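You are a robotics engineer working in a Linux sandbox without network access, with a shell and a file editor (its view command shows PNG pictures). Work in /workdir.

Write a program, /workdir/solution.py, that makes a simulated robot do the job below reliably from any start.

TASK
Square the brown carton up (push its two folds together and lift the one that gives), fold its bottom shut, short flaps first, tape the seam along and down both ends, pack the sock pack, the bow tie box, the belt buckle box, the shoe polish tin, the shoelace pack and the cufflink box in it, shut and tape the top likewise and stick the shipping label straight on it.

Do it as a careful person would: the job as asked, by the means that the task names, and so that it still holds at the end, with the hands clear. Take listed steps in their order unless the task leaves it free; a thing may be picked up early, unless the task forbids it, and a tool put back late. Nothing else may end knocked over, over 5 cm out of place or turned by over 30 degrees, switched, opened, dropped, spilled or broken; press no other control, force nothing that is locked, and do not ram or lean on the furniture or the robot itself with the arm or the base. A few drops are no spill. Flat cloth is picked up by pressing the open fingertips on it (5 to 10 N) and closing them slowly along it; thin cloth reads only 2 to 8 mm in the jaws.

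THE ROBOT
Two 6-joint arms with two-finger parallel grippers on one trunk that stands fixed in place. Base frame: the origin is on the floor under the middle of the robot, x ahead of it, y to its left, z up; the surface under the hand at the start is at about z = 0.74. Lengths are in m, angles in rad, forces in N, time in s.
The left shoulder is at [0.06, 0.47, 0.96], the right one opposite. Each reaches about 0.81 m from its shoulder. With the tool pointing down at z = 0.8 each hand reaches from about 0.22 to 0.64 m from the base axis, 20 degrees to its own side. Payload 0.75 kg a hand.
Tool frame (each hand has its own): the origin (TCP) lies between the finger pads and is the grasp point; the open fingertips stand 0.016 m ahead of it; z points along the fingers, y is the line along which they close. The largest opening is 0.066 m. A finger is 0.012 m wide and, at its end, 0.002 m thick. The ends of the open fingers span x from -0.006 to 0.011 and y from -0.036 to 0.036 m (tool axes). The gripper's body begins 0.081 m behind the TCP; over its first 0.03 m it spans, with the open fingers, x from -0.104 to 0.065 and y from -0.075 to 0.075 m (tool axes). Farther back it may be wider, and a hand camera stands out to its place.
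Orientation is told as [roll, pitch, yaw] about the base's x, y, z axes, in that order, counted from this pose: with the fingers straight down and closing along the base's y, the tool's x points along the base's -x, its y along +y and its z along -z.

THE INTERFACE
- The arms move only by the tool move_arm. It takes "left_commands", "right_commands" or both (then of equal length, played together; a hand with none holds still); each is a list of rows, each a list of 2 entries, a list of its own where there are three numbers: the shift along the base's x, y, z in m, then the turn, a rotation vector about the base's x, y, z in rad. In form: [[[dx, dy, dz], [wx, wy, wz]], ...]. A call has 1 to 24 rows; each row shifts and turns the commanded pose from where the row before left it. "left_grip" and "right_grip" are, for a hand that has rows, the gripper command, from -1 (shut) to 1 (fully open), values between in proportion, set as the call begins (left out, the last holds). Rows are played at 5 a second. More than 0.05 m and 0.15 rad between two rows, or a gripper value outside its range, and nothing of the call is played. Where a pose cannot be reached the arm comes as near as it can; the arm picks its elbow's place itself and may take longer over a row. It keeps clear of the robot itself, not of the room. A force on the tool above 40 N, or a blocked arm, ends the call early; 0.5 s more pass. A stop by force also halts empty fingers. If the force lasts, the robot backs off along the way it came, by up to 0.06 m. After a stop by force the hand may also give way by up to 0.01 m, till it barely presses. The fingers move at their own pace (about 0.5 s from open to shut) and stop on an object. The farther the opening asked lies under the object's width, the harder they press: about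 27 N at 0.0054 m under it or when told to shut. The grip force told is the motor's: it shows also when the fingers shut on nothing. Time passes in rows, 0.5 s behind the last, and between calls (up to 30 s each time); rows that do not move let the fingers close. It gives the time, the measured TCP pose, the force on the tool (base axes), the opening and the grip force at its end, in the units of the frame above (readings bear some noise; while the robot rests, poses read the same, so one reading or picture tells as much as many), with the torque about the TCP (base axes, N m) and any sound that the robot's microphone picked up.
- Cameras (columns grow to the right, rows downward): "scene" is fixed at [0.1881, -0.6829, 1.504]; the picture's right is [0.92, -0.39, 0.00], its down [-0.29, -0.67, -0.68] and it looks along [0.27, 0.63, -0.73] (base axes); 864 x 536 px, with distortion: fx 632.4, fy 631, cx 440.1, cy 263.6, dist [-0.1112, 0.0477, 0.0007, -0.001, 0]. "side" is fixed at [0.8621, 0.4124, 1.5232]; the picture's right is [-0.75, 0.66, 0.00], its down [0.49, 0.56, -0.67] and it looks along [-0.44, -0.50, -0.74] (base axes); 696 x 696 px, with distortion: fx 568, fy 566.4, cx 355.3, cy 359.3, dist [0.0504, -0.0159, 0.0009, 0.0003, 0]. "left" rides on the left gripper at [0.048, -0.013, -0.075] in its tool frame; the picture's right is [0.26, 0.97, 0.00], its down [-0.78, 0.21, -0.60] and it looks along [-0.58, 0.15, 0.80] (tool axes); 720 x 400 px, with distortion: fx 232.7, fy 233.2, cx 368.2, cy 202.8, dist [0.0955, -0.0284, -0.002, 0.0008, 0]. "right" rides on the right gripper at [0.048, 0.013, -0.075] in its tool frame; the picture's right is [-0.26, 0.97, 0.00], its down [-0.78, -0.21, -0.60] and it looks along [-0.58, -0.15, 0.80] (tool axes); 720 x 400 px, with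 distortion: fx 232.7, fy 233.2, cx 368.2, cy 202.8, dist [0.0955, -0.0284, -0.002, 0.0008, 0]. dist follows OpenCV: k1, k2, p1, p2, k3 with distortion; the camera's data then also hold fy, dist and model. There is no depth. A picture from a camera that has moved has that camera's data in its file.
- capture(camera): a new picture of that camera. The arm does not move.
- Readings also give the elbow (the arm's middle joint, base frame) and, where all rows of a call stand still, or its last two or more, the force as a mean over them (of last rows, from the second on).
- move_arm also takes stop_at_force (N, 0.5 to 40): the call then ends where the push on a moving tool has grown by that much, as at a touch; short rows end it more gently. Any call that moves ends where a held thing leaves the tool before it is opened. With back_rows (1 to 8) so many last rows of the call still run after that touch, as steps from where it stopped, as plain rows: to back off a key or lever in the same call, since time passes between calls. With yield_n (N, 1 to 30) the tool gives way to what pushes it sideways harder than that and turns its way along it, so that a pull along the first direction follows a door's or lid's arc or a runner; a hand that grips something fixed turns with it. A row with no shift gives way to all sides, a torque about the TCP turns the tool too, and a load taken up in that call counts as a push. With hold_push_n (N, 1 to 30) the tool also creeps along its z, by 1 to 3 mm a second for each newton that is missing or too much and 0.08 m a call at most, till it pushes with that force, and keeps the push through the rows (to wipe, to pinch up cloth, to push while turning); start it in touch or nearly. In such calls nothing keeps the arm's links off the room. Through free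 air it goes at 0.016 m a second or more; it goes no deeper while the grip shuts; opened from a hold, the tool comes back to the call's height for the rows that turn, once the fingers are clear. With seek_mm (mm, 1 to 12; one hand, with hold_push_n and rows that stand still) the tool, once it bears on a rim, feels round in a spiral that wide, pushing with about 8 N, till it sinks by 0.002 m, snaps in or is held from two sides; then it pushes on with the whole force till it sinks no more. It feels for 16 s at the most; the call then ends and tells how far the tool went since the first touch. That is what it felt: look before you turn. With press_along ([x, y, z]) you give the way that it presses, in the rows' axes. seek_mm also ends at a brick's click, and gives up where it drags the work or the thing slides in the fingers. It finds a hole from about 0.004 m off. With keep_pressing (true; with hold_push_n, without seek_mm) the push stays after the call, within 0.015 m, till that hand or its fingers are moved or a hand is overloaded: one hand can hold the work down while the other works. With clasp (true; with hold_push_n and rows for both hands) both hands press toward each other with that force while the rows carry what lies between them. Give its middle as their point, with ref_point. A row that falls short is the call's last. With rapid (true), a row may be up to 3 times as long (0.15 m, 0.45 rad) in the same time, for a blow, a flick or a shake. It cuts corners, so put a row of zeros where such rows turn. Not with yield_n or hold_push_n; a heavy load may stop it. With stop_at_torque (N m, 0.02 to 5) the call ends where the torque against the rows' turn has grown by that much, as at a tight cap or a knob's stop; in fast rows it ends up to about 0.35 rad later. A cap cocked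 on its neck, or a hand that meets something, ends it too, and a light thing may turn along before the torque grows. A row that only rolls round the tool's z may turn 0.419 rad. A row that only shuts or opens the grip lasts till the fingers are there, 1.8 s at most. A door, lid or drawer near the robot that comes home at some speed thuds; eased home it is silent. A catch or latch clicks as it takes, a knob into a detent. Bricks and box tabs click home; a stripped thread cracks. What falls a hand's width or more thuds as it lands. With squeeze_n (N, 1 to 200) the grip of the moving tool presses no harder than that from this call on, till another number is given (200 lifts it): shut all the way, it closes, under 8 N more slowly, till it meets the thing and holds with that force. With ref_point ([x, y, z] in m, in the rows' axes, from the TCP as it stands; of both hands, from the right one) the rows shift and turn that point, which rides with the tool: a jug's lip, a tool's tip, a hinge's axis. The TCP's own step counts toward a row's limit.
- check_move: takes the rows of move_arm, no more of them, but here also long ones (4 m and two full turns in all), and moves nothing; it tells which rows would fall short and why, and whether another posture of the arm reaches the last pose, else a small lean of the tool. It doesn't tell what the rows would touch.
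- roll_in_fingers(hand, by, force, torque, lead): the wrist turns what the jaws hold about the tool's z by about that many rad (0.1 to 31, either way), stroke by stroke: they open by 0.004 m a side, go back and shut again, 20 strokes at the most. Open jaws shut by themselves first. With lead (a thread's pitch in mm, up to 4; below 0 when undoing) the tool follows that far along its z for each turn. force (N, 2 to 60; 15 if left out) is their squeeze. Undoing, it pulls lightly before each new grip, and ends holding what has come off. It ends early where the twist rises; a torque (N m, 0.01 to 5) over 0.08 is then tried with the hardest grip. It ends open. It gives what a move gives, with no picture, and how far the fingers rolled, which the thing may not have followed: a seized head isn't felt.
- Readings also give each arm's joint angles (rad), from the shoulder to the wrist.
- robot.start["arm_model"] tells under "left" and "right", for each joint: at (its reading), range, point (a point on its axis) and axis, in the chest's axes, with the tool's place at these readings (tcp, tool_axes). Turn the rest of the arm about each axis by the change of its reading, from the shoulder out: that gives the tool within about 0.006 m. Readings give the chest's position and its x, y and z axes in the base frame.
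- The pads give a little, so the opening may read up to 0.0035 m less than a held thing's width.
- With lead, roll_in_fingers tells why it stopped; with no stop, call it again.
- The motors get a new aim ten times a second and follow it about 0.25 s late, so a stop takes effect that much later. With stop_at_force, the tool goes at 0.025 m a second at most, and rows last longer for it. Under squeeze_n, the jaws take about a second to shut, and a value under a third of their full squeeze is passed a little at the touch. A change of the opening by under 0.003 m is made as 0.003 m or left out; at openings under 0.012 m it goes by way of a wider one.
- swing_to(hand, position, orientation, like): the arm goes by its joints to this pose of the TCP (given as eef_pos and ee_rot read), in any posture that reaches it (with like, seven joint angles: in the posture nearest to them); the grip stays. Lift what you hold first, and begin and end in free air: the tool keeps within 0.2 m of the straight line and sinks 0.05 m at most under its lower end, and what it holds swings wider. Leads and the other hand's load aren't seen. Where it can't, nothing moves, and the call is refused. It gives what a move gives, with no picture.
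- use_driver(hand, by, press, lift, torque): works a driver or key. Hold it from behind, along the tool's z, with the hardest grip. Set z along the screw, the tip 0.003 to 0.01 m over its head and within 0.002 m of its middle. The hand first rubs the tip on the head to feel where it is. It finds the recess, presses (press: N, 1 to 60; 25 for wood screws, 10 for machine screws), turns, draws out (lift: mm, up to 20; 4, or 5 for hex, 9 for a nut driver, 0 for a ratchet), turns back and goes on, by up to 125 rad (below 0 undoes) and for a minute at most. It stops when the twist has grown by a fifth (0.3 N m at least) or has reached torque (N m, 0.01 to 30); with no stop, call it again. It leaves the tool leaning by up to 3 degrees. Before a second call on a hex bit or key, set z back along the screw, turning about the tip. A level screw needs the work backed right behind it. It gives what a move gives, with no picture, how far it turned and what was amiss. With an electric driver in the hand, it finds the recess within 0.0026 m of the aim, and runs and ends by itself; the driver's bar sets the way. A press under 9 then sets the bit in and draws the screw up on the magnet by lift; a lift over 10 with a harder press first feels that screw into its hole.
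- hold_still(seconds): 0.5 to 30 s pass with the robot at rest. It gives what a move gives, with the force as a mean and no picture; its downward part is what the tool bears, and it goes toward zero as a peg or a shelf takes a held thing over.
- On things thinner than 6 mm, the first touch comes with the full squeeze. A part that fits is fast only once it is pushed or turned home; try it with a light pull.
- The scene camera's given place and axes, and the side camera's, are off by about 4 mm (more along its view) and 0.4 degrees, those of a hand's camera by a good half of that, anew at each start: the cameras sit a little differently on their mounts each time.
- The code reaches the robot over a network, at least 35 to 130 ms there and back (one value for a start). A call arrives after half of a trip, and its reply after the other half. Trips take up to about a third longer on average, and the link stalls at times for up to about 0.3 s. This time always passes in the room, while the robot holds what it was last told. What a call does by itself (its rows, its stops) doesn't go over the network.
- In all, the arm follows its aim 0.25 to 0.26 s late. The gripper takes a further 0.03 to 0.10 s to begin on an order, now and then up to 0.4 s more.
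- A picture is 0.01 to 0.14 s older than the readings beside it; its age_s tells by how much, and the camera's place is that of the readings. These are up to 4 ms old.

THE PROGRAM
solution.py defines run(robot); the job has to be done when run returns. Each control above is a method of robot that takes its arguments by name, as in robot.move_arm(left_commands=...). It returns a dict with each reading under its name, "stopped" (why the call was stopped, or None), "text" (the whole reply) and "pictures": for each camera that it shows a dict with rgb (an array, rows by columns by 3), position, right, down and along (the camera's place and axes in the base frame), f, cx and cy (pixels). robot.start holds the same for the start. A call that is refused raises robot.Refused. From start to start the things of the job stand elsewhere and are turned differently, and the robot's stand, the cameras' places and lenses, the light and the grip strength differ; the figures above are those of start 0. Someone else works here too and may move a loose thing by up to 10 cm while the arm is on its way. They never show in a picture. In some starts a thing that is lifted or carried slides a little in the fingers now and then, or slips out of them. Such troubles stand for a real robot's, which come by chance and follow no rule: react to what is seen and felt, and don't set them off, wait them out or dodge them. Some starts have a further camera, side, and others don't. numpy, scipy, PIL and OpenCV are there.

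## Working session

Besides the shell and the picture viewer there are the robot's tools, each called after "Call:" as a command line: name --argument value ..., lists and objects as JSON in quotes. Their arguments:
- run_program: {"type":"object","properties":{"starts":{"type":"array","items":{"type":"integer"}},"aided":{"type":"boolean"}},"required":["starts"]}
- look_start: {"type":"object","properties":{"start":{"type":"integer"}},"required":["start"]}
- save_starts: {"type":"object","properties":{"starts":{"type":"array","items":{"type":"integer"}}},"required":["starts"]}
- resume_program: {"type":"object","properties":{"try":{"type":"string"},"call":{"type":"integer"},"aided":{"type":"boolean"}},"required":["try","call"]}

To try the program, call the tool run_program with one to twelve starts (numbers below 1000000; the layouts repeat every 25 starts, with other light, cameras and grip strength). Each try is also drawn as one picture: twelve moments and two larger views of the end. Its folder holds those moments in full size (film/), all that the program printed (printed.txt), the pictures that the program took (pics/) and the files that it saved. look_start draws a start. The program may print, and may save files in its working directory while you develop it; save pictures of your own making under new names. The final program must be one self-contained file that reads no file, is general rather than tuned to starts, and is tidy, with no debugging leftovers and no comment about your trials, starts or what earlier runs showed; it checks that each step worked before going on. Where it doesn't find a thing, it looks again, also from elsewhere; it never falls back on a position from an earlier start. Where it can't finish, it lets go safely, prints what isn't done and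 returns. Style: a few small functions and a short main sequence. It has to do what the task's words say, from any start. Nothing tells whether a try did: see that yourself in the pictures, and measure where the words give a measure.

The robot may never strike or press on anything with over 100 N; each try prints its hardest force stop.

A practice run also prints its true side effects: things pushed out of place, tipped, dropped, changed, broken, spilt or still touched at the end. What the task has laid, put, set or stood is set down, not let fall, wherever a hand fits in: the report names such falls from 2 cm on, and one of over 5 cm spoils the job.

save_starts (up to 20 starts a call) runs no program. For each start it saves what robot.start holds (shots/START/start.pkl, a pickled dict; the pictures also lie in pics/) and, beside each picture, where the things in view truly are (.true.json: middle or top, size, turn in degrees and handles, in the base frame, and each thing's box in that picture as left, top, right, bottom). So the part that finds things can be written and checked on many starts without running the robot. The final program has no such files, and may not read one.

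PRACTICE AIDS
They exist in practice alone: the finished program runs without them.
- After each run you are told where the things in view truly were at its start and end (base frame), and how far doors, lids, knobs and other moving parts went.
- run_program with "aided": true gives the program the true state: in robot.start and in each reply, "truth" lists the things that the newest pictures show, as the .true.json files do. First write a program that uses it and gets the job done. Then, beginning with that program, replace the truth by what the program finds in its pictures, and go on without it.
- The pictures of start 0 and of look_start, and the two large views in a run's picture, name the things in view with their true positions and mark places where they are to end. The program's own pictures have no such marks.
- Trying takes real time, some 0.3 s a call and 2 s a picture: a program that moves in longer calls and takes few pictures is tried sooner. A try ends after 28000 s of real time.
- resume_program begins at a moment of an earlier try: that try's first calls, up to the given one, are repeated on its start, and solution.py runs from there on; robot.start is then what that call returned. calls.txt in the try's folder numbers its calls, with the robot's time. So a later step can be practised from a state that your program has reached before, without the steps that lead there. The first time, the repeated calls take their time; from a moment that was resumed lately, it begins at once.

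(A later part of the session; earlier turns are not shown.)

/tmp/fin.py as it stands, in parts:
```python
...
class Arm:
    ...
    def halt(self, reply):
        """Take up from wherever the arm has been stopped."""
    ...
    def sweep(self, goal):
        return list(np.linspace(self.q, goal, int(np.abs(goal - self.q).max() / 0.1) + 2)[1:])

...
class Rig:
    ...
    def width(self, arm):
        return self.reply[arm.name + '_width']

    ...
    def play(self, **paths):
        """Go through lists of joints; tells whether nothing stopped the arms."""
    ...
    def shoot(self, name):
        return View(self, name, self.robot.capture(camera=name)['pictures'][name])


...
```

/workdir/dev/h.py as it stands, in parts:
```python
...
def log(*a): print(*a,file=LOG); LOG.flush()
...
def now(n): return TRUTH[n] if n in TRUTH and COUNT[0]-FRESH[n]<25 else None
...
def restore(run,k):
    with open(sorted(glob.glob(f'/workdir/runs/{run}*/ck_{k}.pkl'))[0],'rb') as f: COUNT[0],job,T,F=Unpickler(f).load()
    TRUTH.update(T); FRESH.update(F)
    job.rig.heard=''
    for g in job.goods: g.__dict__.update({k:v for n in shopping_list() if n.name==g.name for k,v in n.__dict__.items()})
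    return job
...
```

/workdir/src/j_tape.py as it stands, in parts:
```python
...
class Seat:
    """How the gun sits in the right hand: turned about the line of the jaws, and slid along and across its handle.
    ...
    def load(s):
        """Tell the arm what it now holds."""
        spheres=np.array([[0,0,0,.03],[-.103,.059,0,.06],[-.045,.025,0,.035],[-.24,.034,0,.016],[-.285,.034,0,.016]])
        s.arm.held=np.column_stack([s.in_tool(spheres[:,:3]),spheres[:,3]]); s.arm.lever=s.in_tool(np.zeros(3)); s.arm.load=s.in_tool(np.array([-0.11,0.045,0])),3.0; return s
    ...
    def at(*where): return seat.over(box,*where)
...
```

```bash
cd /workdir && python3 final.py && head -c 1500 runs/086_start59/calls.txt
```

```text
3051 lines, longest 118 over 0
1 0.9 s swing_to
2 6.2 s move_arm
3 7.1 s swing_to
4 11.2 s move_arm
5 11.3 s capture
6 15.1 s move_arm
7 15.2 s capture
8 19.0 s move_arm
9 19.1 s capture
10 21.7 s move_arm
11 21.7 s capture
12 25.1 s move_arm
13 25.2 s capture
14 28.2 s move_arm
15 28.2 s capture
16 30.8 s move_arm
17 30.9 s capture
18 33.4 s move_arm
19 33.5 s capture
20 38.9 s move_arm
21 42.4 s move_arm
22 47.7 s move_arm
23 50.5 s move_arm
24 50.6 s capture
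25 54.0 s move_arm
26 54.0 s capture
27 56.6 s move_arm
28 56.6 s capture
29 59.0 s move_arm
30 59.1 s capture
31 61.7 s move_arm
32 61.7 s capture
33 64.3 s move_arm
34 64.4 s capture
35 67.6 s move_arm
36 67.6 s capture
37 73.0 s move_arm
38 76.4 s move_arm
39 76.5 s capture
40 86.6 s move_arm
41 86.7 s capture
42 90.1 s move_arm
43 90.1 s capture
44 92.5 s move_arm
45 97.9 s move_arm
46 98.9 s move_arm
47 98.9 s capture
48 102.3 s move_arm
49 102.4 s capture
50 106.2 s move_arm
51 106.2 s capture
52 110.0 s move_arm
53 110.1 s capture
54 113.9 s move_arm
55 114.0 s capture
56 117.3 s move_arm
57 117.4 s capture
58 119.6 s move_arm
59 119.7 s capture
60 122.7 s move_arm
61 122.7 s capture
62 126.0 s move_arm
63 126.1 s capture
64 129.8 s move_arm
65 129.9 s capture
66 134.1 s move_arm
67 134.1 s capture
68 137.5 s move_arm
69 137.6 s capture
70 143.0 s move_arm
71 144.5 s move_arm
72 176.7 s move_arm
73 178.8 s move_arm
74 178.8 s capture
75 178.9 s capture
76 180.9 s move_arm
77 181.7 s move_arm
78 182.4 s move_arm
79 183.2 s move_arm
80 184.1 s 
```

Call:
run_program --starts '[209,200,201]' --aided false

```text
start 209: the program ran to its end; ended at 1925 s after 943 calls; force stops 0; side effects: none; picture: runs/087_start209/film.png
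truly, at the start (base frame, m): brown carton middle [0.574, -0.297, 0.742], turned -92.0 degrees; sock pack middle [0.342, -0.022, 0.759], turned -84.0 degrees; brown carton inside top [0.527, -0.295, 0.828], turned -92.0 degrees; bow tie box middle [0.387, -0.153, 0.753], turned -91.0 degrees; belt buckle box middle [0.445, 0.036, 0.752], turned -87.0 degrees; shoe polish tin middle [0.546, 0.01, 0.751], turned -94.0 degrees; shoelace pack middle [0.501, -0.094, 0.75], turned -156.0 degrees; cufflink box middle [0.31, 0.101, 0.755], turned 12.0 degrees; shipping label middle [0.64, -0.085, 0.815], turned -85.0 degrees; small sail middle [0.405, 0.131, 0.779], turned -90.0 degrees; brown carton left bottom flap middle [0.483, -0.258, 0.749], turned to 0.0 degrees (shut 90.0, open 0.0); brown carton front bottom flap middle [0.477, -0.293, 0.742], turned to 0.0 degrees (shut 90.0, open 0.0); small sail middle [0.405, 0.186, 0.779], turned -90.0 degrees; sail stand middle [0.405, 0.185, 0.77], turned -90.0 degrees; small sail middle [0.405, 0.241, 0.779], turned -90.0 degrees; topmast middle [0.54, 0.105, 0.783], turned -70.0 degrees
truly, at the end (base frame, m): brown carton middle [0.427, -0.002, 0.795], turned -35.0 degrees; sock pack middle [0.317, 0.278, 0.759], turned 43.0 degrees; brown carton inside top [0.377, -0.073, 0.748], turned -35.0 degrees; bow tie box middle [0.677, 0.299, 0.753], turned 28.0 degrees; belt buckle box middle [0.421, 0.326, 0.752], turned -67.0 degrees; shoe polish tin middle [0.665, 0.215, 0.751], turned -129.0 degrees; shoelace pack middle [0.544, 0.289, 0.75], turned -177.0 degrees; cufflink box middle [0.321, 0.136, 0.755], turned -2.0 degrees; shipping label middle [0.64, -0.085, 0.815], turned -85.0 degrees; large sail middle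 [0.405, 0.781, 0.784], turned -90.0 degrees; ship cabin middle [0.37, 0.665, 0.759], turned -82.0 degrees; sail stand middle [0.405, 0.835, 0.775], turned -90.0 degrees; lifeboat middle [0.355, 0.515, 0.748], turned -100.0 degrees
truly, parts that move: brown carton left bottom flap turns from 90 (shut) to 0 (open) degrees: 0 at the start, 0 to 149.7 on the way, 89.8 at the end; brown carton front bottom flap turns from 90 (shut) to 0 (open) degrees: 0 at the start, -38.4 to 90.4 on the way, 90.1 at the end; brown carton left wall turns from 90 (shut) to 0 (open) degrees: 2 at the start, 2 to 121.2 on the way, 89.3 at the end; brown carton back bottom flap turns from 90 (shut) to 0 (open) degrees: 0 at the start, -42.3 to 90.4 on the way, 90 at the end; brown carton right bottom flap turns from 90 (shut) to 0 (open) degrees: -0 at the start, -0 to 162.5 on the way, 92.1 at the end; brown carton back wall turns from 90 (shut) to 0 (open) degrees: 178 at the start, 45 to 178 on the way, 90.7 at the end; brown carton right wall turns from 90 (shut) to 0 (open) degrees: 2 at the start, 2 to 135 on the way, 89.3 at the end; brown carton right top flap turns from 90 (shut) to 0 (open) degrees: -0 at the start, -0 to -0 on the way, -0 at the end
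Stopped because the carton does not look as it should. Not done: spread the top flaps, pack the goods, fold the top shut, tape the top, stick the label on

start 200: the program ran to its end; ended at 2759 s after 1656 calls; force stops 0; side effects: none; picture: runs/087_start200/film.png
truly, at the start (base frame, m): brown carton middle [0.48, -0.085, 0.742], turned -90.0 degrees; sock pack middle [0.342, 0.129, 0.759], turned -67.0 degrees; brown carton inside top [0.433, -0.085, 0.828], turned -90.0 degrees; bow tie box middle [0.44, 0.12, 0.753], turned -92.0 degrees; belt buckle box middle [0.43, 0.212, 0.752], turned -29.0 degrees; shoe polish tin middle [0.523, 0.225, 0.751], turned -90.0 degrees; shoelace pack middle [0.51, 0.088, 0.75], turned 89.0 degrees; cufflink box middle [0.63, 0.07, 0.755], turned 119.0 degrees; shipping label middle [0.64, 0.175, 0.815], turned -90.0 degrees; small sail middle [0.405, 0.331, 0.779], turned -90.0 degrees; brown carton left bottom flap middle [0.388, -0.05, 0.749], turned to 0.0 degrees (shut 90.0, open 0.0); brown carton front bottom flap middle [0.384, -0.085, 0.742], turned to 0.0 degrees (shut 90.0, open 0.0); small sail middle [0.405, 0.386, 0.779], turned -90.0 degrees; topmast middle [0.54, 0.305, 0.783], turned -70.0 degrees; brown carton left wall middle [0.48, -0.05, 0.749], turned to 2.0 degrees (shut 90.0, open 0.0); brown carton back bottom flap middle [0.384, -0.255, 0.752], turned to 0.0 degrees (shut 90.0, open 0.0)
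truly, at the end (base frame, m): brown carton middle [0.424, 0.004, 0.795], turned -31.0 degrees; sock pack middle [0.398, -0.039, 0.766], turned -29.0 degrees; brown carton inside top [0.38, -0.07, 0.748], turned -31.0 degrees; bow tie box middle [0.362, -0.101, 0.76], turned -31.0 degrees; belt buckle box middle [0.398, -0.041, 0.797], turned -20.0 degrees; shoe polish tin middle [0.399, -0.04, 0.82], turned -151.0 degrees; shoelace pack middle [0.363, -0.101, 0.783], turned 149.0 degrees; cufflink box middle [0.361, -0.097, 0.808], turned 67.0 degrees; shipping label middle [0.404, -0.037, 0.85], turned -120.0 degrees; lifeboat middle [0.355, 0.715, 0.748], turned -100.0 degrees; ship cabin middle [0.37, 0.865, 0.759], turned -82.0 degrees; model cannon middle [0.356, 0.582, 0.751], turned -115.0 degrees; large sail middle [0.405, 0.981, 0.784], turned -90.0 degrees
truly, parts that move: brown carton left bottom flap turns from 90 (shut) to 0 (open) degrees: 0 at the start, 0 to 164.1 on the way, 89.7 at the end; brown carton front bottom flap turns from 90 (shut) to 0 (open) degrees: 0 at the start, -38 to 90.7 on the way, 90 at the end; brown carton left wall turns from 90 (shut) to 0 (open) degrees: 2 at the start, 2 to 135 on the way, 89.5 at the end; brown carton back bottom flap turns from 90 (shut) to 0 (open) degrees: 0 at the start, -42.6 to 90.6 on the way, 90 at the end; brown carton right bottom flap turns from 90 (shut) to 0 (open) degrees: -0 at the start, -0 to 157.6 on the way, 89.7 at the end; brown carton back wall turns from 90 (shut) to 0 (open) degrees: 178 at the start, 45 to 178 on the way, 90.5 at the end; brown carton right wall turns from 90 (shut) to 0 (open) degrees: 2 at the start, 2 to 135 on the way, 89.5 at the end; brown carton back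 top flap turns from 90 (shut) to 0 (open) degrees: 0 at the start, -37.9 to 90.6 on the way, 90.1 at the end

start 201: the program ran to its end; ended at 2436 s after 1279 calls; force stops 0; side effects: tape gun on the floor; picture: runs/087_start201/film.png
truly, at the start (base frame, m): brown carton middle [0.468, -0.1, 0.742], turned -65.0 degrees; sock pack middle [0.352, 0.13, 0.759], turned -177.0 degrees; brown carton inside top [0.425, -0.12, 0.828], turned -65.0 degrees; bow tie box middle [0.463, 0.122, 0.753], turned -141.0 degrees; belt buckle box middle [0.427, 0.224, 0.752], turned 52.0 degrees; shoe polish tin middle [0.511, 0.233, 0.751], turned -92.0 degrees; shoelace pack middle [0.561, 0.13, 0.75], turned -71.0 degrees; cufflink box middle [0.312, 0.27, 0.755], turned -97.0 degrees; shipping label middle [0.649, 0.141, 0.815], turned -82.0 degrees; brown carton left bottom flap middle [0.369, -0.108, 0.749], turned to 0.0 degrees (shut 90.0, open 0.0); brown carton front bottom flap middle [0.381, -0.141, 0.742], turned to 0.0 degrees (shut 90.0, open 0.0); brown carton left wall middle [0.453, -0.069, 0.749], turned to 2.0 degrees (shut 90.0, open 0.0); small sail middle [0.405, 0.331, 0.779], turned -90.0 degrees; brown carton back bottom flap middle [0.453, -0.295, 0.752], turned to 0.0 degrees (shut 90.0, open 0.0); small sail middle [0.405, 0.386, 0.779], turned -90.0 degrees; brown carton left top flap middle [0.537, -0.03, 0.749], turned to 0.0 degrees (shut 90.0, open 0.0)
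truly, at the end (base frame, m): brown carton middle [0.427, -0.003, 0.795], turned -34.0 degrees; sock pack middle [0.401, -0.039, 0.766], turned -31.0 degrees; brown carton inside top [0.379, -0.075, 0.748], turned -34.0 degrees; bow tie box middle [0.361, -0.102, 0.76], turned -33.0 degrees; belt buckle box middle [0.4, -0.041, 0.797], turned -30.0 degrees; shoe polish tin middle [0.394, -0.049, 0.82], turned 143.0 degrees; shoelace pack middle [0.361, -0.1, 0.783], turned -32.0 degrees; cufflink box middle [0.363, -0.109, 0.808], turned 60.0 degrees; shipping label middle [0.401, -0.046, 0.85], turned -124.0 degrees; lifeboat middle [0.355, 0.715, 0.748], turned -100.0 degrees; ship cabin middle [0.37, 0.865, 0.759], turned -82.0 degrees; model cannon middle [0.356, 0.582, 0.751], turned -115.0 degrees; large sail middle [0.405, 0.981, 0.784], turned -90.0 degrees
truly, parts that move: brown carton left bottom flap turns from 90 (shut) to 0 (open) degrees: 0 at the start, 0 to 164.4 on the way, 89.7 at the end; brown carton front bottom flap turns from 90 (shut) to 0 (open) degrees: 0 at the start, -38.2 to 90.7 on the way, 90 at the end; brown carton left wall turns from 90 (shut) to 0 (open) degrees: 2 at the start, 2 to 135 on the way, 89.9 at the end; brown carton back bottom flap turns from 90 (shut) to 0 (open) degrees: 0 at the start, -42 to 90.7 on the way, 90 at the end; brown carton left top flap turns from 90 (shut) to 0 (open) degrees: 0 at the start, 0 to 159.9 on the way, 94.6 at the end; brown carton front top flap turns from 90 (shut) to 0 (open) degrees: 0 at the start, -42.1 to 90.6 on the way, 90.5 at the end; brown carton back wall turns from 90 (shut) to 0 (open) degrees: 178 at the start, 45 to 178 on the way, 90.1 at the end; brown carton right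 bottom flap turns from 90 (shut) to 0 (open) degrees: -0 at the start, -0 to 156.2 on the way, 89.7 at the end
The tape gun is not back in its place.
```

View /workdir/runs/087_start201/film.png

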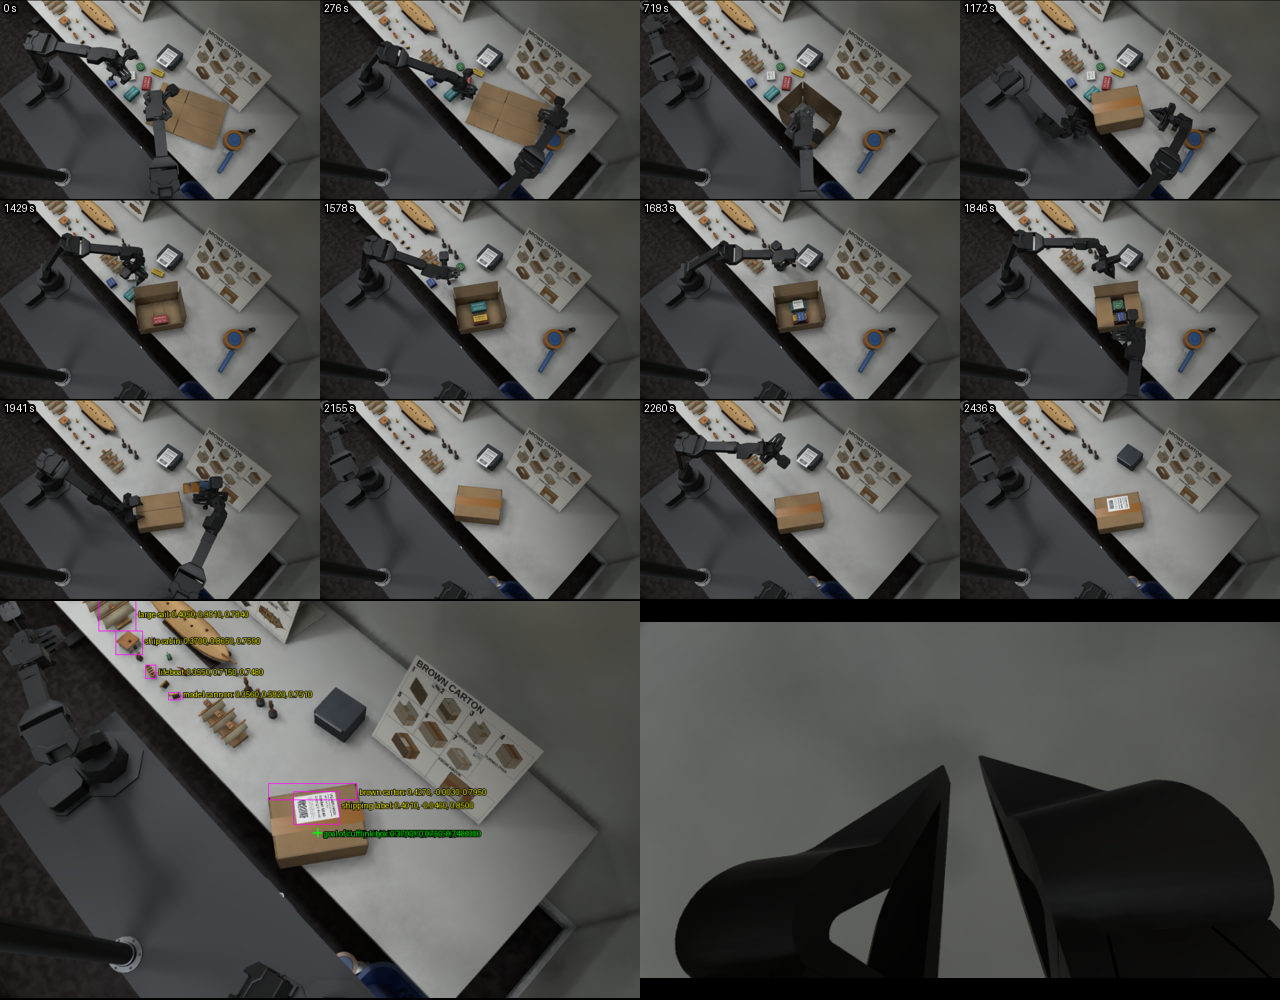

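View /workdir/runs/087_start209/film.png

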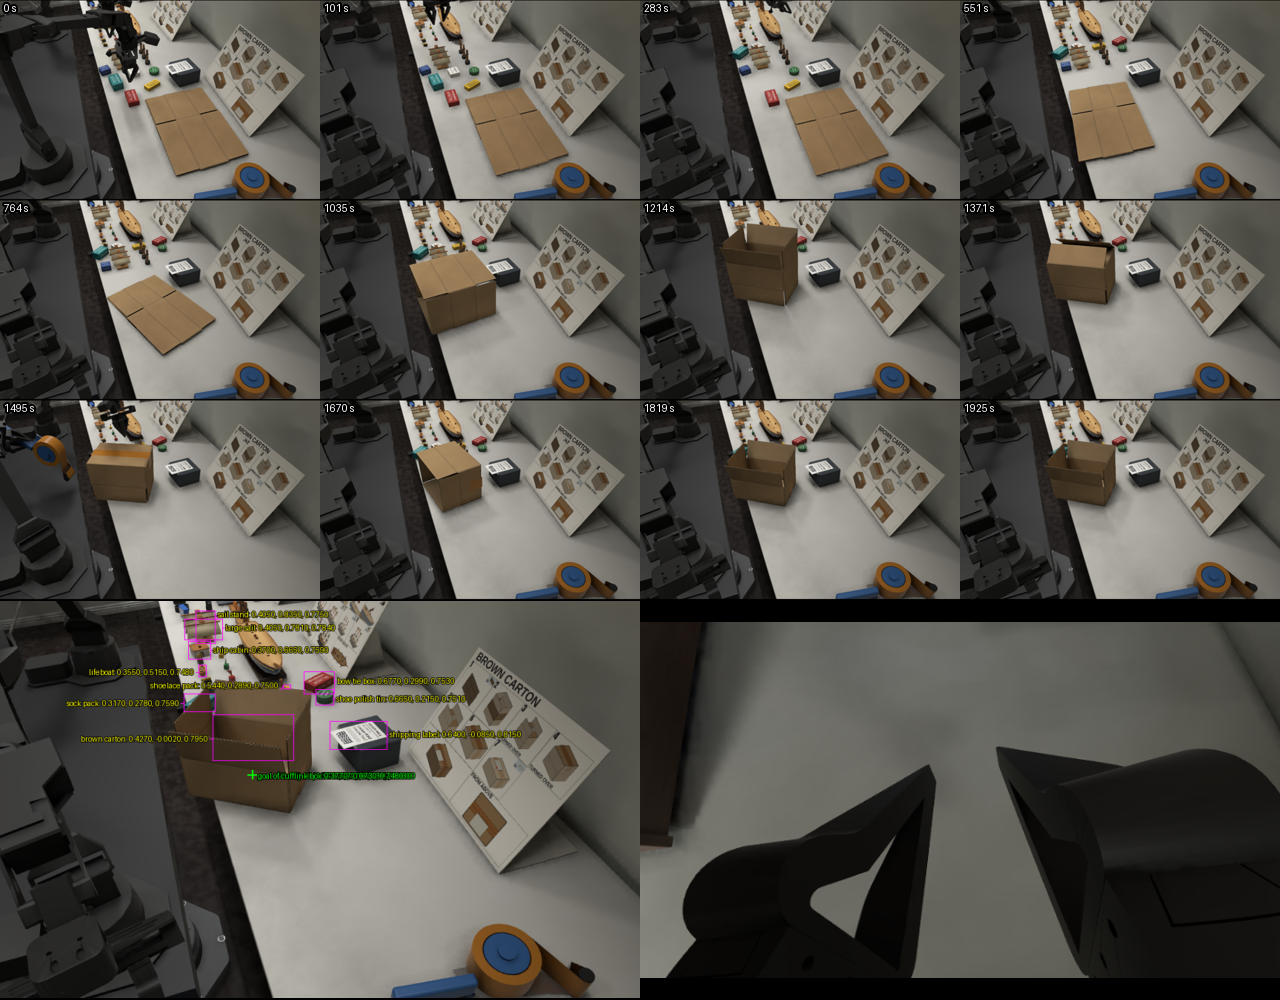

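```bash
cd /workdir; ls runs/087_start201; ls runs/087_start201/pics | tail -5; ls runs/087_start201/pics | wc -l; cat runs/087_start201/printed.txt; python3 -c "
import pickle
s=pickle.load(open('runs/087_start201/sums.pkl','rb')); print(type(s), len(s)); print(str(s)[:600])"
```

```text
calls.txt
film
film.png
pics
printed.txt
solution.py
984_scene.png
985_left.json
985_left.png
986_right.json
986_right.png
546
The tape gun is not back in its place.Traceback (most recent call last):
  File "<string>", line 3, in <module>
    s=pickle.load(open('runs/087_start201/sums.pkl','rb')); print(type(s), len(s)); print(str(s)[:600])
                  ~~~~^^^^^^^^^^^^^^^^^^^^^^^^^^^^^^^^^^^
FileNotFoundError: [Errno 2] No such file or directory: 'runs/087_start201/sums.pkl'
```

```bash
cd /workdir && awk '$2>1925 && $2<2160' runs/087_start201/calls.txt | awk '{printf "%s:%s%s ", $1,$2,substr($4,1,1)}'; echo; ls runs/087_start201/pics | grep png | sort -n | awk -F_ '$1>1020 && $1<1150' | tr '\n' ' '; echo; ls runs/087_start209/pics | grep png | sort -n | tail -40 | tr '\n' ' '; cat dev/lib.py
```

```text
992:1926.4m 993:1928.3m 994:1930.1m 995:1932.1m 996:1937.2m 997:1940.3m 998:1941.4m 999:1941.5c 1000:1941.6c 1001:1943.2m 1002:1944.4m 1003:1945.1m 1004:1945.9m 1005:1946.7m 1006:1947.5m 1007:1948.2m 1008:1949.0m 1009:1949.7m 1010:1950.5m 1011:1951.2m 1012:1952.0m 1013:1952.9m 1014:1953.6m 1015:1954.4m 1016:1955.1m 1017:1956.0m 1018:1956.7m 1019:1957.5m 1020:1958.2m 1021:1959.0m 1022:1959.7m 1023:1960.7m 1024:1961.6m 1025:1962.7m 1026:1963.6m 1027:1964.7m 1028:1965.6m 1029:1966.6m 1030:1967.5m 1031:1969.1m 1032:1973.7m 1033:1978.6m 1034:1979.8m 1035:1981.3m 1036:1983.0m 1037:1984.6m 1038:1986.2m 1039:1988.0m 1040:1989.9m 1041:1995.4m 1042:1999.9m 1043:2000.9m 1044:2001.8m 1045:2002.7m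 1046:2003.5m 1047:2004.3m 1048:2005.1m 1049:2006.0m 1050:2006.8m 1051:2007.5m 1052:2008.3m 1053:2009.0m 1054:2009.8m 1055:2010.5m 1056:2011.3m 1057:2012.7m 1058:2013.4m 1059:2015.6m 1060:2017.1m 1061:2022.8m 1062:2027.3m 1063:2029.4m 1064:2031.5m 1065:2032.6s 1066:2037.9m 1067:2039.9m 1068:2041.7m 1069:2042.9m 1070:2044.5m 1071:2045.7m 1072:2045.7c 1073:2045.8c 1074:2051.8m 1075:2054.4m 1076:2056.7m 1077:2056.8c 1078:2060.2m 1079:2060.2c 1080:2064.5m 1081:2064.5c 1082:2067.9m 1083:2067.9c 1084:2070.8m 1085:2070.8c 1086:2074.2m 1087:2074.3c 1088:2079.6m 1089:2079.7c 1090:2082.7m 1091:2082.7c 1092:2087.2m 1093:2087.2c 1094:2090.3m 1095:2091.4m 1096:2091.5c 1097:2095.5m 1098:2098.0m 1099:2098.1c 1100:2101.5m 1101:2101.5c 1102:2107.0m 1103:2109.4m 1104:2109.4c 1105:2112.8m 1106:2112.8c 1107:2119.5m 1108:2119.5c 1109:2122.9m 1110:2122.9c 1111:2123.9s 1112:2128.3m 1113:2128.3c 1114:2132.1m 1115:2132.2c 1116:2137.6m 1117:2139.0m 1118:2143.2m 1119:2143.3c 1120:2147.9m 1121:2147.9c 1122:2153.3m 1123:2154.9m 1124:2154.9c 1125:2157.1c 
1027_scene.png 1028_left.png 1029_right.png 1033_right.png 1034_scene.png 1042_scene.png 1043_left.png 1116_right.png 1117_scene.png 1121_right.png 1123_right.png 1125_right.png 1127_right.png 1129_right.png 1131_right.png 1133_right.png 1135_right.png 1137_right.png 1140_right.png 1143_right.png 1145_right.png 1148_right.png 
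831_right.png 840_scene.png 841_left.png 842_right.png 864_left.png 866_left.png 871_right.png 873_right.png 876_scene.png 881_scene.png 882_left.png 883_right.png 896_left.png 898_left.png 902_right.png 904_right.png 907_scene.png 909_scene.png 910_left.png 911_right.png 933_left.png 935_left.png 940_right.png 942_right.png 945_scene.png 948_left.png 950_left.png 953_right.png 955_right.png 957_scene.png 960_left.png 962_left.png 967_right.png 969_right.png 972_scene.png 975_left.png 977_left.png 980_right.png 982_right.png 984_scene.png import glob,os,json,pickle,sys
os.makedirs('/tmp/off',exist_ok=True); os.chdir('/tmp/off')
for f in sorted(glob.glob('/workdir/src/*.py')): exec(compile(open(f).read(),f,'exec'))
RESUME=None; SNAP=''; exec(open('/workdir/dev/h.py').read()); os.chdir('/workdir')
class Start:
    class Refused(Exception): pass
    def __init__(s,k): s.start=pickle.load(open(f'/workdir/shots/{k}/start.pkl','rb'))
def truth0(k):
    T={}
    for f in glob.glob(f'/workdir/shots/{k}/pics/*.true.json'):
        for t in json.load(open(f))['things']: T[t['name']]=t
    return T
def shots(run):
    """[(call,name,reply,picture,truth)] of a run"""
    d=sorted(glob.glob(f'/workdir/runs/{run}*'))[-1]; out=[]; f=open(d+'/shots.pkl','rb'); pics={}
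    for p in sorted(glob.glob(d+'/pics/*.png')): pics.setdefault(p.split('_')[-1][:-4],[]).append(p)
    while True:
        try: out.append(pickle.load(f))
        except EOFError: break
    cache=d+'/sums.pkl'
    if os.path.exists(cache): sums=pickle.load(open(cache,'rb'))
    else:
        sums={(n,int(cv2.imread(p)[::7,::7].sum())):p for n in pics for p in pics[n]}; pickle.dump(sums,open(cache,'wb'))
    for s in out: s[3]['file']=sums.get((s[1],s[4]))
    out=[s for s in out if s[3]['file']]
    return out
def view_of(rig,s):
    rig.reply=s[2]; rgb=cv2.imread(s[3]['file'])[:,:,::-1].copy(); assert int(rgb[::7,::7].sum())==s[4],s[3]['file']; v=View(rig,s[1],dict(s[3],rgb=rgb)); v.rgb=rgb; v.call=s[0]; return v
def sketch(v,hulls,im=None,col=(0,255,0)):
    im=(255*(v.rgb[:,:,::-1]/255.)**0.8).astype(np.uint8).copy() if im is None else im
    for P in hulls:
        if ((P-v.position)@v.axes[:,2]).min()>0.01: cv2.polylines(im,[cv2.convexHull((np.clip(v.project(P),-2000,2000)*16).astype(np.int32))],True,col,1,cv2.LINE_AA,4)
    return im
def montage(ims,cols,w=480,name='m'):
    h=int(w*ims[0].shape[0]/ims[0].shape[1]); ims=[cv2.resize(i if i.ndim==3 else cv2.cvtColor(i,cv2.COLOR_GRAY2BGR),(w,h),interpolation=cv2.INTER_AREA) for i in ims]
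    while len(ims)%cols: ims.append(ims[0]*0)
    cv2.imwrite(f'/workdir/v/{name}.png',np.vstack([np.hstack(ims[i:i+cols]) for i in range(0,len(ims),cols)]))
def plan_view(job,extra=(),res=0.0016):
    im=np.full((int(0.56/res),int(1.4/res),3),255,np.uint8); px=lambda P:np.column_stack([(0.7-P[:,1])/res,(0.74-P[:,0])/res]).astype(np.int32)
    for b in job.clutter: g=int(230-(b[0][2]+b[2][2]-TABLE)*2000); cv2.fillConvexPoly(im,cv2.convexHull(px(corners(b))),(g,g,g))
    for b in job.around()[len(job.clutter):]: cv2.polylines(im,[cv2.convexHull(px(corners(b)))],True,(0,0,255),1)
    for b in extra: cv2.polylines(im,[cv2.convexHull(px(corners(b)))],True,(255,0,0),1)
    cv2.polylines(im,[px(np.array([[job.edge,-1,0],[job.edge,1,0]]))],False,(0,160,0),1); return im
```

```bash
cd /workdir && cat dev/x2.py | head -20; grep -h '^## .* seat' runs/08[4-6]*/log.txt | awk '{$1="";$2="";print}' | tr '\n' ';' | sed 's/  seat //g'; echo; grep -n 'seat' runs/086_start59/log.txt; ./sm 086_start59
```

```text
def xsq(job):
    rig=job.rig; left,right=rig.left,rig.right; make_room(job)
    for h in (0.007,0.002,0.011,0.005):
        place=opened(job.box,0).place; K=rz(place[2]); wedge=wedge_pose(place)
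        if not bring_to_folds(job,place,0,h): continue
        log('## trial',h)
        for force,angle in ((4,1),(8,1),(8,4),(8,7),(11,10),(14,12)):
            right.push=force*K@unit(0.205*Y-right_fold(angle)); left.push=-0.9*right.push*[1,1,0]-4*Z
            if not rig.go(0.01,left=[wedge]*3,right=crook_pose(place,angle,0,h-0.003)): break
            rig.shoot('scene'); log('#t',COUNT[0],force,angle,'wall',now('brown carton right wall') and now('brown carton right wall')['now'],now('brown carton')['centre'],now('brown carton')['yaw'],'tip',K.T@(rig.at(right)[0]+rig.at(right)[1]@[0.002,-0.033,0.016]-spot(place)),'wedge',K.T@(rig.at(left)[0]+rig.at(left)[1]@[0.002,0,0.016]-spot(place)))
        left.relax(); right.relax(); rig.go(0.01,left=wedge_pose(place,0.217,0.006),right=crook_pose(place,5,0.015,h)); rig.go(left=raised(left,left.pose(),0.06),right=raised(right,right.pose(),0.06)); job.look_at_box(10,1,['right'])
STEPS[1]=('x',xsq)
[ 0.253 -0.004 0.001] 0.45;[ 0.245 -0. 0.001] 0.51;[ 0.317 -0.003 0.007] 0.50;[ 0.334 -0.004 0.005] 0.63;[0.067 0.001 0.005] 0.50;[0.145 0. 0.002] 0.61;[0.084 0.005 0.001] 0.44;[0.01 0.005 0.002] 0.41;[ 0.145 -0.004 0.003] 0.69;[-0.006 -0.001 0.004] 0.79;[ 0.259 0. -0.001] 0.43;[ 0.275 -0. 0. ] 0.47;[ 0.277 -0. 0. ] 0.47;[ 0.273 -0. 0.001] 0.45;[ 0.262 -0.002 -0.001] 0.46;[ 0.287 -0.001 0. ] 0.52;[ 0.288 -0.001 -0.001] 0.65;[0.128 0.002 0.008] 0.50;[0.108 0.002 0.005] 0.55;[ 0.247 -0.002 0.001] 0.46;[0.004 0. 0.003] 0.58;[0.24 0. 0. ] 0.42;[ 0.227 -0.001 -0.001] 0.42;[0.242 0. 0.002] 0.42;[ 0.112 -0.002 0.002] 0.43;[0.258 0.002 0.001] 0.47;[0.054 0.002 0.002] 0.39;[0.037 0.001 0.002] 0.51;[ 0.249 -0.002 -0.002] 0.63;[ 0.239 -0.002 -0.002] 0.66;[ 0.292 -0.004 0.005] 0.42;[ 0.179 -0.005 -0.001] 0.51;[ 0.135 -0.001 0.004] 0.51;[0.041 0. 0.003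] 0.51;[0.309 0.001 0.008] 0.60;[0.297 0.002 0.002] 0.82;[ 0.163 -0.007 -0.001] 0.44;[ 0.192 -0.007 -0.001] 0.48;[ 0.3 -0.003 -0.013] 0.20;[ 0.307 -0.002 -0.013] 0.19;[ 0.26 -0.005 -0.003] 0.30;[ 0.249 -0.002 -0.002] 0.50;[ 0.248 -0.003 -0.005] 0.58;[ 0.277 -0.005 0.004] 0.73;[ 0.269 -0.005 0. ] 0.84;[ 0.286 -0.006 0.002] 0.85;[ 0.034 -0.003 0.001] 0.33;[ 0.252 -0.002 -0.002] 0.66;[ 0.253 0. -0.001] 0.40;[ 0.275 -0.003 -0.002] 0.55;[-0.035 -0.002 0.004] 0.54;[ 0.026 -0.001 0.004] 0.56;
769:## 604 seat [ 0.163 -0.007 -0.001] 0.44
1503:## 1170 seat [ 0.192 -0.007 -0.001] 0.48
== runs/086_start59 G=24.1
 [0@0] [1@71] PU PU PU PU PU SL FR PU PU SL SL [2@359] [3@417] [4@492] [5@578] seat0.16 snap g3 g0 [6@702] [7@745] [8@777] [9@826] [10@1039] [11@1125] slip1146 seat0.19 snap snap snap slip1235 lost:tape 1255 lost:tape 1259 lost:tape 1263 lost:tape 1267 
  T1281 'the tape gun is lost' tape>put_gun>look_for
  lost:tape 1327 lost:tape 1331 
  T1353 'the tape gun is lost' tape>take_gun>look_for
  lost:tape 1397 lost:tape 1401 lost:tape 1405 lost:tape 1409 
  T1423 'the tape gun is lost' tape>take_gun>look_for
  lost:tape 1467 lost:tape 1471 
  T1496 'the tape gun is lost' tape>take_gun>look_for
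 
```

```bash
cd /workdir && sed -n '1500,1575p' runs/086_start59/log.txt | sed -E 's/ q \[.*\] F/ F/; s/rot \[[^]]*\] //' | cut -c1-130 | awk 'NR%1==0' | paste -sd'\n' | grep -v '^ *rip' | sed -E 's/ +/ /g' | head -70
```

```text
1168 m r at [ 0.549 -0.197 1.063] err [-4 1 0] push [0. 0. 0.] w 0.0218 F [-13.8, -3.3, -7.4]
1169 capture scene
1170 capture left
## 1170 seat [ 0.192 -0.007 -0.001] 0.48
1171 m r at [ 0.553 -0.199 1.02 ] err [-2 -2 1] push [0. 0. 0.] w 0.0218 F [-14.2, -5.7, -8.2]
1172 m r at [ 0.554 -0.197 0.988] err [-1 0 2] push [0. 0. 0.] w 0.0218 F [0.6, -0.7, 1.7]
1173 m r at [ 0.545 -0.189 0.982] err [-2 3 -4] push [0. 0. 0.] w 0.0218 F [15.5, 6.1, -4.8]
1174 m l at [ 0.302 -0.027 0.867] err [0 2 0] push [ 1.6 -1.1 -17. ] w 0.0647 F [-4.8, 9.1, 20.1]
1175 m r at [ 0.544 -0.19 0.985] err [ 1 0 -1] push [-0. 0. 0.] w 0.0218 F [14.6, 5.5, -4.6]
1176 m r at [ 0.541 -0.189 0.987] err [ 1 -1 0] push [-0. 0. 0.] w 0.0218 F [15.1, 4.9, -5.0]
1177 m r at [ 0.539 -0.189 0.987] err [ 2 -4 0] push [-1.1 0.8 0. ] w 0.0218 F [17.1, 4.1, -4.7]
1178 m r at [ 0.535 -0.187 0.987] err [ 2 -4 0] push [-2.2 1.5 0. ] w 0.0218 F [17.3, 2.9, -4.2]
1179 m r at [ 0.528 -0.179 0.985] err [-2 1 -1] push [-3.3 2.3 0. ] w 0.023 F [18.1, 1.8, -4.6]
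 !! 1179 ['heard: rip, snap, rip']
## 1179 feel_wall -0.12349999999999997 0s
## 1179 feel_wall -0.12349999999999997 0s
1180 m r at [ 0.529 -0.179 0.992] err [-2 2 -2] push [-3.3 2.3 0. ] w 0.023 F [4.4, -3.9, -10.7]
 !! 1180 ['heard: snap, rip']
1181 m r at [ 0.528 -0.178 1.001] err [-2 2 -1] push [-3.3 2.3 0. ] w 0.023 F [4.2, -2.3, -12.6]
1182 m r at [ 0.528 -0.178 1.01 ] err [-1 1 0] push [-3.3 2.3 0. ] w 0.023 F [3.6, -1.7, -12.1]
1183 m r at [ 0.527 -0.179 1.018] err [0 0 0] push [-3.3 2.3 0. ] w 0.023 F [4.1, -2.3, -10.3]
1184 m r at [ 0.526 -0.18 1.028] err [ 0 -2 2] push [-3.3 2.3 0. ] w 0.023 F [4.3, -2.7, -10.8]
1185 m r at [ 0.526 -0.179 1.032] err [ 1 -2 -1] push [-3.3 2.3 0. ] w 0.023 F [4.5, -2.9, -11.4]
1186 m r at [ 0.527 -0.179 1.043] err [ 1 -1 3] push [-3. 2.1 0. ] w 0.023 F [3.6, -2.2, -9.2]
1187 m r at [ 0.524 -0.178 1.051] err [-1 0 3] push [-0.8 0.6 0. ] w 0.0222 F [2.0, -0.7, -8.0]
1188 m r at [ 0.523 -0.175 1.058] err [-3 2 0] push [-0. 0. 0.] w 0.0218 F [-1.4, -0.1, -9.5]
1189 m r at [ 0.518 -0.177 1.057] err [-3 -3 -1] push [0. 0. 0.] w 0.0218 F [15.7, 5.7, -2.7]
1190 m r at [ 0.518 -0.176 1.057] err [-3 -2 -1] push [0. 0. 0.] w 0.0218 F [6.8, 1.7, -4.3]
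1191 m r at [ 0.518 -0.176 1.051] err [-2 -3 0] push [-0. -0. -6.] w 0.0218 F [11.7, 4.6, 4.4]
1192 m r at [ 0.518 -0.177 1.05 ] err [-2 -3 0] push [-0. -0. -6.] w 0.0218 F [-2.3, -2.9, 0.3]
1193 m r at [ 0.503 -0.16 1.051] err [ 1 1 -1] push [-0. -0. -6.] w 0.0218 F [10.9, 3.2, 4.4]
1194 m r at [ 0.485 -0.149 1.052] err [1 0 0] push [-0. -0. -6.] w 0.0218 F [11.4, 4.9, 5.0]
1195 m r at [ 0.466 -0.136 1.054] err [0 0 0] push [-0. -0. -6.] w 0.0218 F [9.8, 4.2, 4.8]
1196 m r at [ 0.448 -0.123 1.055] err [0 1 0] push [-0. -0. -6.] w 0.0218 F [9.6, 4.5, 4.5]
1197 m r at [ 0.429 -0.112 1.056] err [-1 0 0] push [-0. -0. -6.] w 0.0218 F [9.5, 5.5, 5.3]
1198 m r at [ 0.411 -0.099 1.057] err [-1 0 0] push [-0. -0. -6.] w 0.0218 F [8.5, 6.8, 4.3]
1199 m r at [ 0.397 -0.089 1.058] err [1 0 0] push [-0. -0. -6.] w 0.0218 F [8.7, 6.1, 5.1]
1200 m r at [ 0.382 -0.079 1.058] err [1 0 0] push [-0. -0. -6.] w 0.0218 F [7.5, 6.1, 4.4]
## 1200 roll_up True 0s
1201 m l at [ 0.304 -0.023 0.918] err [2 4 2] push [0. 0. 0.] w 0.0655 F [-0.3, -0.1, -4.7]
1202 m l at [0.374 0.066 1.021] err [2 4 0] push [0. 0. 0.] w 0.0655 F [4.3, -8.3, 0.6]
1203 m l at [0.186 0.754 1.035] err [50 -7 3] push [0. 0. 0.] w 0.0655 F [3.9, 4.5, 1.5]
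1204 m l at [0.135 0.756 1.033] err [-1 -4 1] push [0. 0. 0.] w 0.0655 F [3.1, 5.1, 2.6]
1205 m r at [ 0.358 -0.062 1.06 ] err [0 0 0] push [-0. -0. -5.] w 0.0218 F [6.5, 7.6, 3.6]
1206 m r at [ 0.313 -0.03 1.061] err [1 1 1] push [-0. -0. -5.] w 0.0218 F [-2.4, -8.4, -0.1]
1207 m r at [0.266 0.001 1.053] err [-1 1 0] push [-0. -0. -5.] w 0.0218 F [-0.4, -10.7, -0.9]
1208 m r at [0.225 0.027 1.037] err [-1 -2 0] push [-0. -0. -5.] w 0.0218 F [-0.1, -11.2, -0.4]
1209 m r at [0.186 0.055 1.013] err [0 0 0] push [-0. -0. -5.] w 0.0218 F [1.4, -12.6, -0.8]
1210 m r at [0.155 0.077 0.985] err [ 2 -2 0] push [-0. -0. -5.] w 0.0218 F [3.2, -14.5, 0.2]
1211 m l at [0.133 0.755 1.031] err [-4 -5 0] push [0. 0. 0.] w 0.0 F [0.8, 3.8, -0.5]
1212 m l at [0.538 0.491 1.019] err [138 527 110] push [0. 0. 0.] w 0.0 F [-9.3, -0.3, -3.3]
1213 m l at [ 0.397 -0.038 0.911] err [-3 -2 3] push [0. 0. 0.] w 0.0 F [-8.6, 10.8, 0.6]
1214 m l at [ 0.396 -0.037 0.891] err [-4 -2 3] push [-0. -0. -0.] w 0.0 F [0.2, -1.6, 3.6]
1215 m l at [ 0.397 -0.036 0.874] err [-3 -1 1] push [-0. -0. -0.] w 0.0 F [0.3, -1.6, 3.2]
1216 m l at [ 0.397 -0.035 0.866] err [-3 0 -2] push [-0. -0. -9.] w 0.0 F [-6.1, 6.8, 17.8]
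1217 m l at [ 0.398 -0.037 0.866] err [-1 -2 0] push [-0. -0. -9.] w 0.0 F [-2.2, 1.4, 20.4]
## 1217 hold_down True 0s
1218 m r at [0.145 0.081 0.981] err [ 1 -3 -4] push [-0. -0. -3.] w 0.0218 F [5.0, -16.6, -4.2]
1219 m r at [0.135 0.089 0.985] err [-1 -1 3] push [0. 0. 0.] w 0.0218 F [4.6, -16.6, -4.5]
1220 m r at [0.133 0.091 0.971] err [ 1 -2 2] push [0. 0. 0.] w 0.0218 F [3.6, -16.7, -3.7]
1221 m l at [ 0.398 -0.037 0.866] err [-1 -2 0] push [-3.3 2.3 -9. ] w 0.0 F [-2.8, 3.3, 19.7]
1222 m r at [0.147 0.085 0.967] err [10 -4 -3] push [ 4.9 -3.4 -0. ] w 0.0222 F [-7.3, 19.3, -7.0]
1223 m r at [0.152 0.079 0.963] err [ 5 -3 -5] push [ 4.9 -3.4 -0. ] w 0.023 F [-7.9, 19.4, -6.8]
1224 m r at [0.153 0.076 0.955] err [ 1 -3 -4] push [ 4.9 -3.4 -0. ] w 0.0234 F [-8.2, 17.6, -7.4]
```

```bash
cd /workdir && cat > dev/x3.py <<'P'
def gun_in_hand(rig):
    t=now('blue tape gun'); p,M=rig.at(rig.right)
    return t and (np.round(M.T@(np.array(t['centre'])-p)*1000).astype(int),t['yaw'],t.get('tilt'))
def run(robot):
    job=restore('086_start59',11); rig=job.rig; rig.robot=robot; rig.reply=robot.start; right=rig.right
    for a in rig.arms.values(): a.halt(rig.reply); a.grip=-1
    Seat(right).load(); right.in_step=True
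    def snap():
        rig.shoot('right'); rig.shoot('scene'); log('#g',COUNT[0],gun_in_hand(rig),rig.width(right))
    snap()
    for goal in ([1.67,0.46,1.3,-0.57,1.67,0.47],[-0.3,-0.35,1.89,1.67,1.14,0.4],[-0.59,0.43,2.1,2.39,0.72,0.38]):
        path=right.sweep(np.array(goal))
        for k in range(0,len(path),4):
            ok=rig.play(right=path[k:k+4]); snap()
            if not ok: return
P
EXP=dev/x3.py ./mk
```

```text
(no output)
```

Call:
resume_program --try "086_start59" --call 1232 --aided true

```text
start 59: the program ran to its end; ended at 2260 s after 29 calls; force stops 0; side effects: none; picture: runs/088_start59/film.png
truly, at the start (base frame, m): brown carton middle [0.574, -0.297, 0.742], turned -92.0 degrees; sock pack middle [0.342, -0.022, 0.759], turned -84.0 degrees; brown carton inside top [0.527, -0.295, 0.828], turned -92.0 degrees; bow tie box middle [0.387, -0.153, 0.753], turned -91.0 degrees; belt buckle box middle [0.445, 0.036, 0.752], turned -87.0 degrees; shoe polish tin middle [0.546, 0.01, 0.751], turned -94.0 degrees; shoelace pack middle [0.501, -0.094, 0.75], turned -156.0 degrees; cufflink box middle [0.31, 0.101, 0.755], turned 12.0 degrees; shipping label middle [0.64, -0.085, 0.815], turned -85.0 degrees; small sail middle [0.405, 0.131, 0.779], turned -90.0 degrees; small sail middle [0.405, 0.186, 0.779], turned -90.0 degrees; brown carton left bottom flap middle [0.483, -0.258, 0.749], turned to 0.0 degrees (shut 90.0, open 0.0); brown carton front bottom flap middle [0.477, -0.293, 0.742], turned to 0.0 degrees (shut 90.0, open 0.0); small sail middle [0.405, 0.241, 0.779], turned -90.0 degrees; sail stand middle [0.405, 0.185, 0.77], turned -90.0 degrees; brown carton left wall middle [0.575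, -0.262, 0.749], turned to 2.0 degrees (shut 90.0, open 0.0)
truly, at the end (base frame, m): brown carton middle [0.426, -0.009, 0.795], turned -35.0 degrees; sock pack middle [0.398, -0.046, 0.766], turned -35.0 degrees; brown carton inside top [0.376, -0.08, 0.748], turned -35.0 degrees; bow tie box middle [0.358, -0.106, 0.76], turned -26.0 degrees; belt buckle box middle [0.401, -0.052, 0.797], turned -22.0 degrees; shoe polish tin middle [0.397, -0.05, 0.82], turned -114.0 degrees; shoelace pack middle [0.359, -0.113, 0.783], turned 145.0 degrees; cufflink box middle [0.353, -0.105, 0.808], turned -35.0 degrees; shipping label middle [0.64, -0.085, 0.815], turned -85.0 degrees; large sail middle [0.405, 0.781, 0.784], turned -90.0 degrees; ship cabin middle [0.37, 0.665, 0.759], turned -82.0 degrees; sail stand middle [0.405, 0.835, 0.775], turned -90.0 degrees; lifeboat middle [0.355, 0.515, 0.748], turned -100.0 degrees
truly, parts that move: brown carton left bottom flap turns from 90 (shut) to 0 (open) degrees: 0 at the start, 0 to 153.4 on the way, 89.7 at the end; brown carton front bottom flap turns from 90 (shut) to 0 (open) degrees: 0 at the start, -37.6 to 90.6 on the way, 90 at the end; brown carton left wall turns from 90 (shut) to 0 (open) degrees: 2 at the start, 2 to 135 on the way, 89.9 at the end; brown carton back bottom flap turns from 90 (shut) to 0 (open) degrees: 0 at the start, -43.8 to 90.6 on the way, 90 at the end; brown carton right bottom flap turns from 90 (shut) to 0 (open) degrees: -0 at the start, -0 to 163.4 on the way, 89.8 at the end; brown carton back wall turns from 90 (shut) to 0 (open) degrees: 178 at the start, 45 to 178 on the way, 90.1 at the end; brown carton right wall turns from 90 (shut) to 0 (open) degrees: 2 at the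 start, 2 to 135 on the way, 89.9 at the end; brown carton right top flap turns from 90 (shut) to 0 (open) degrees: -0 at the start, -0 to 163.4 on the way, 97.2 at the end
```

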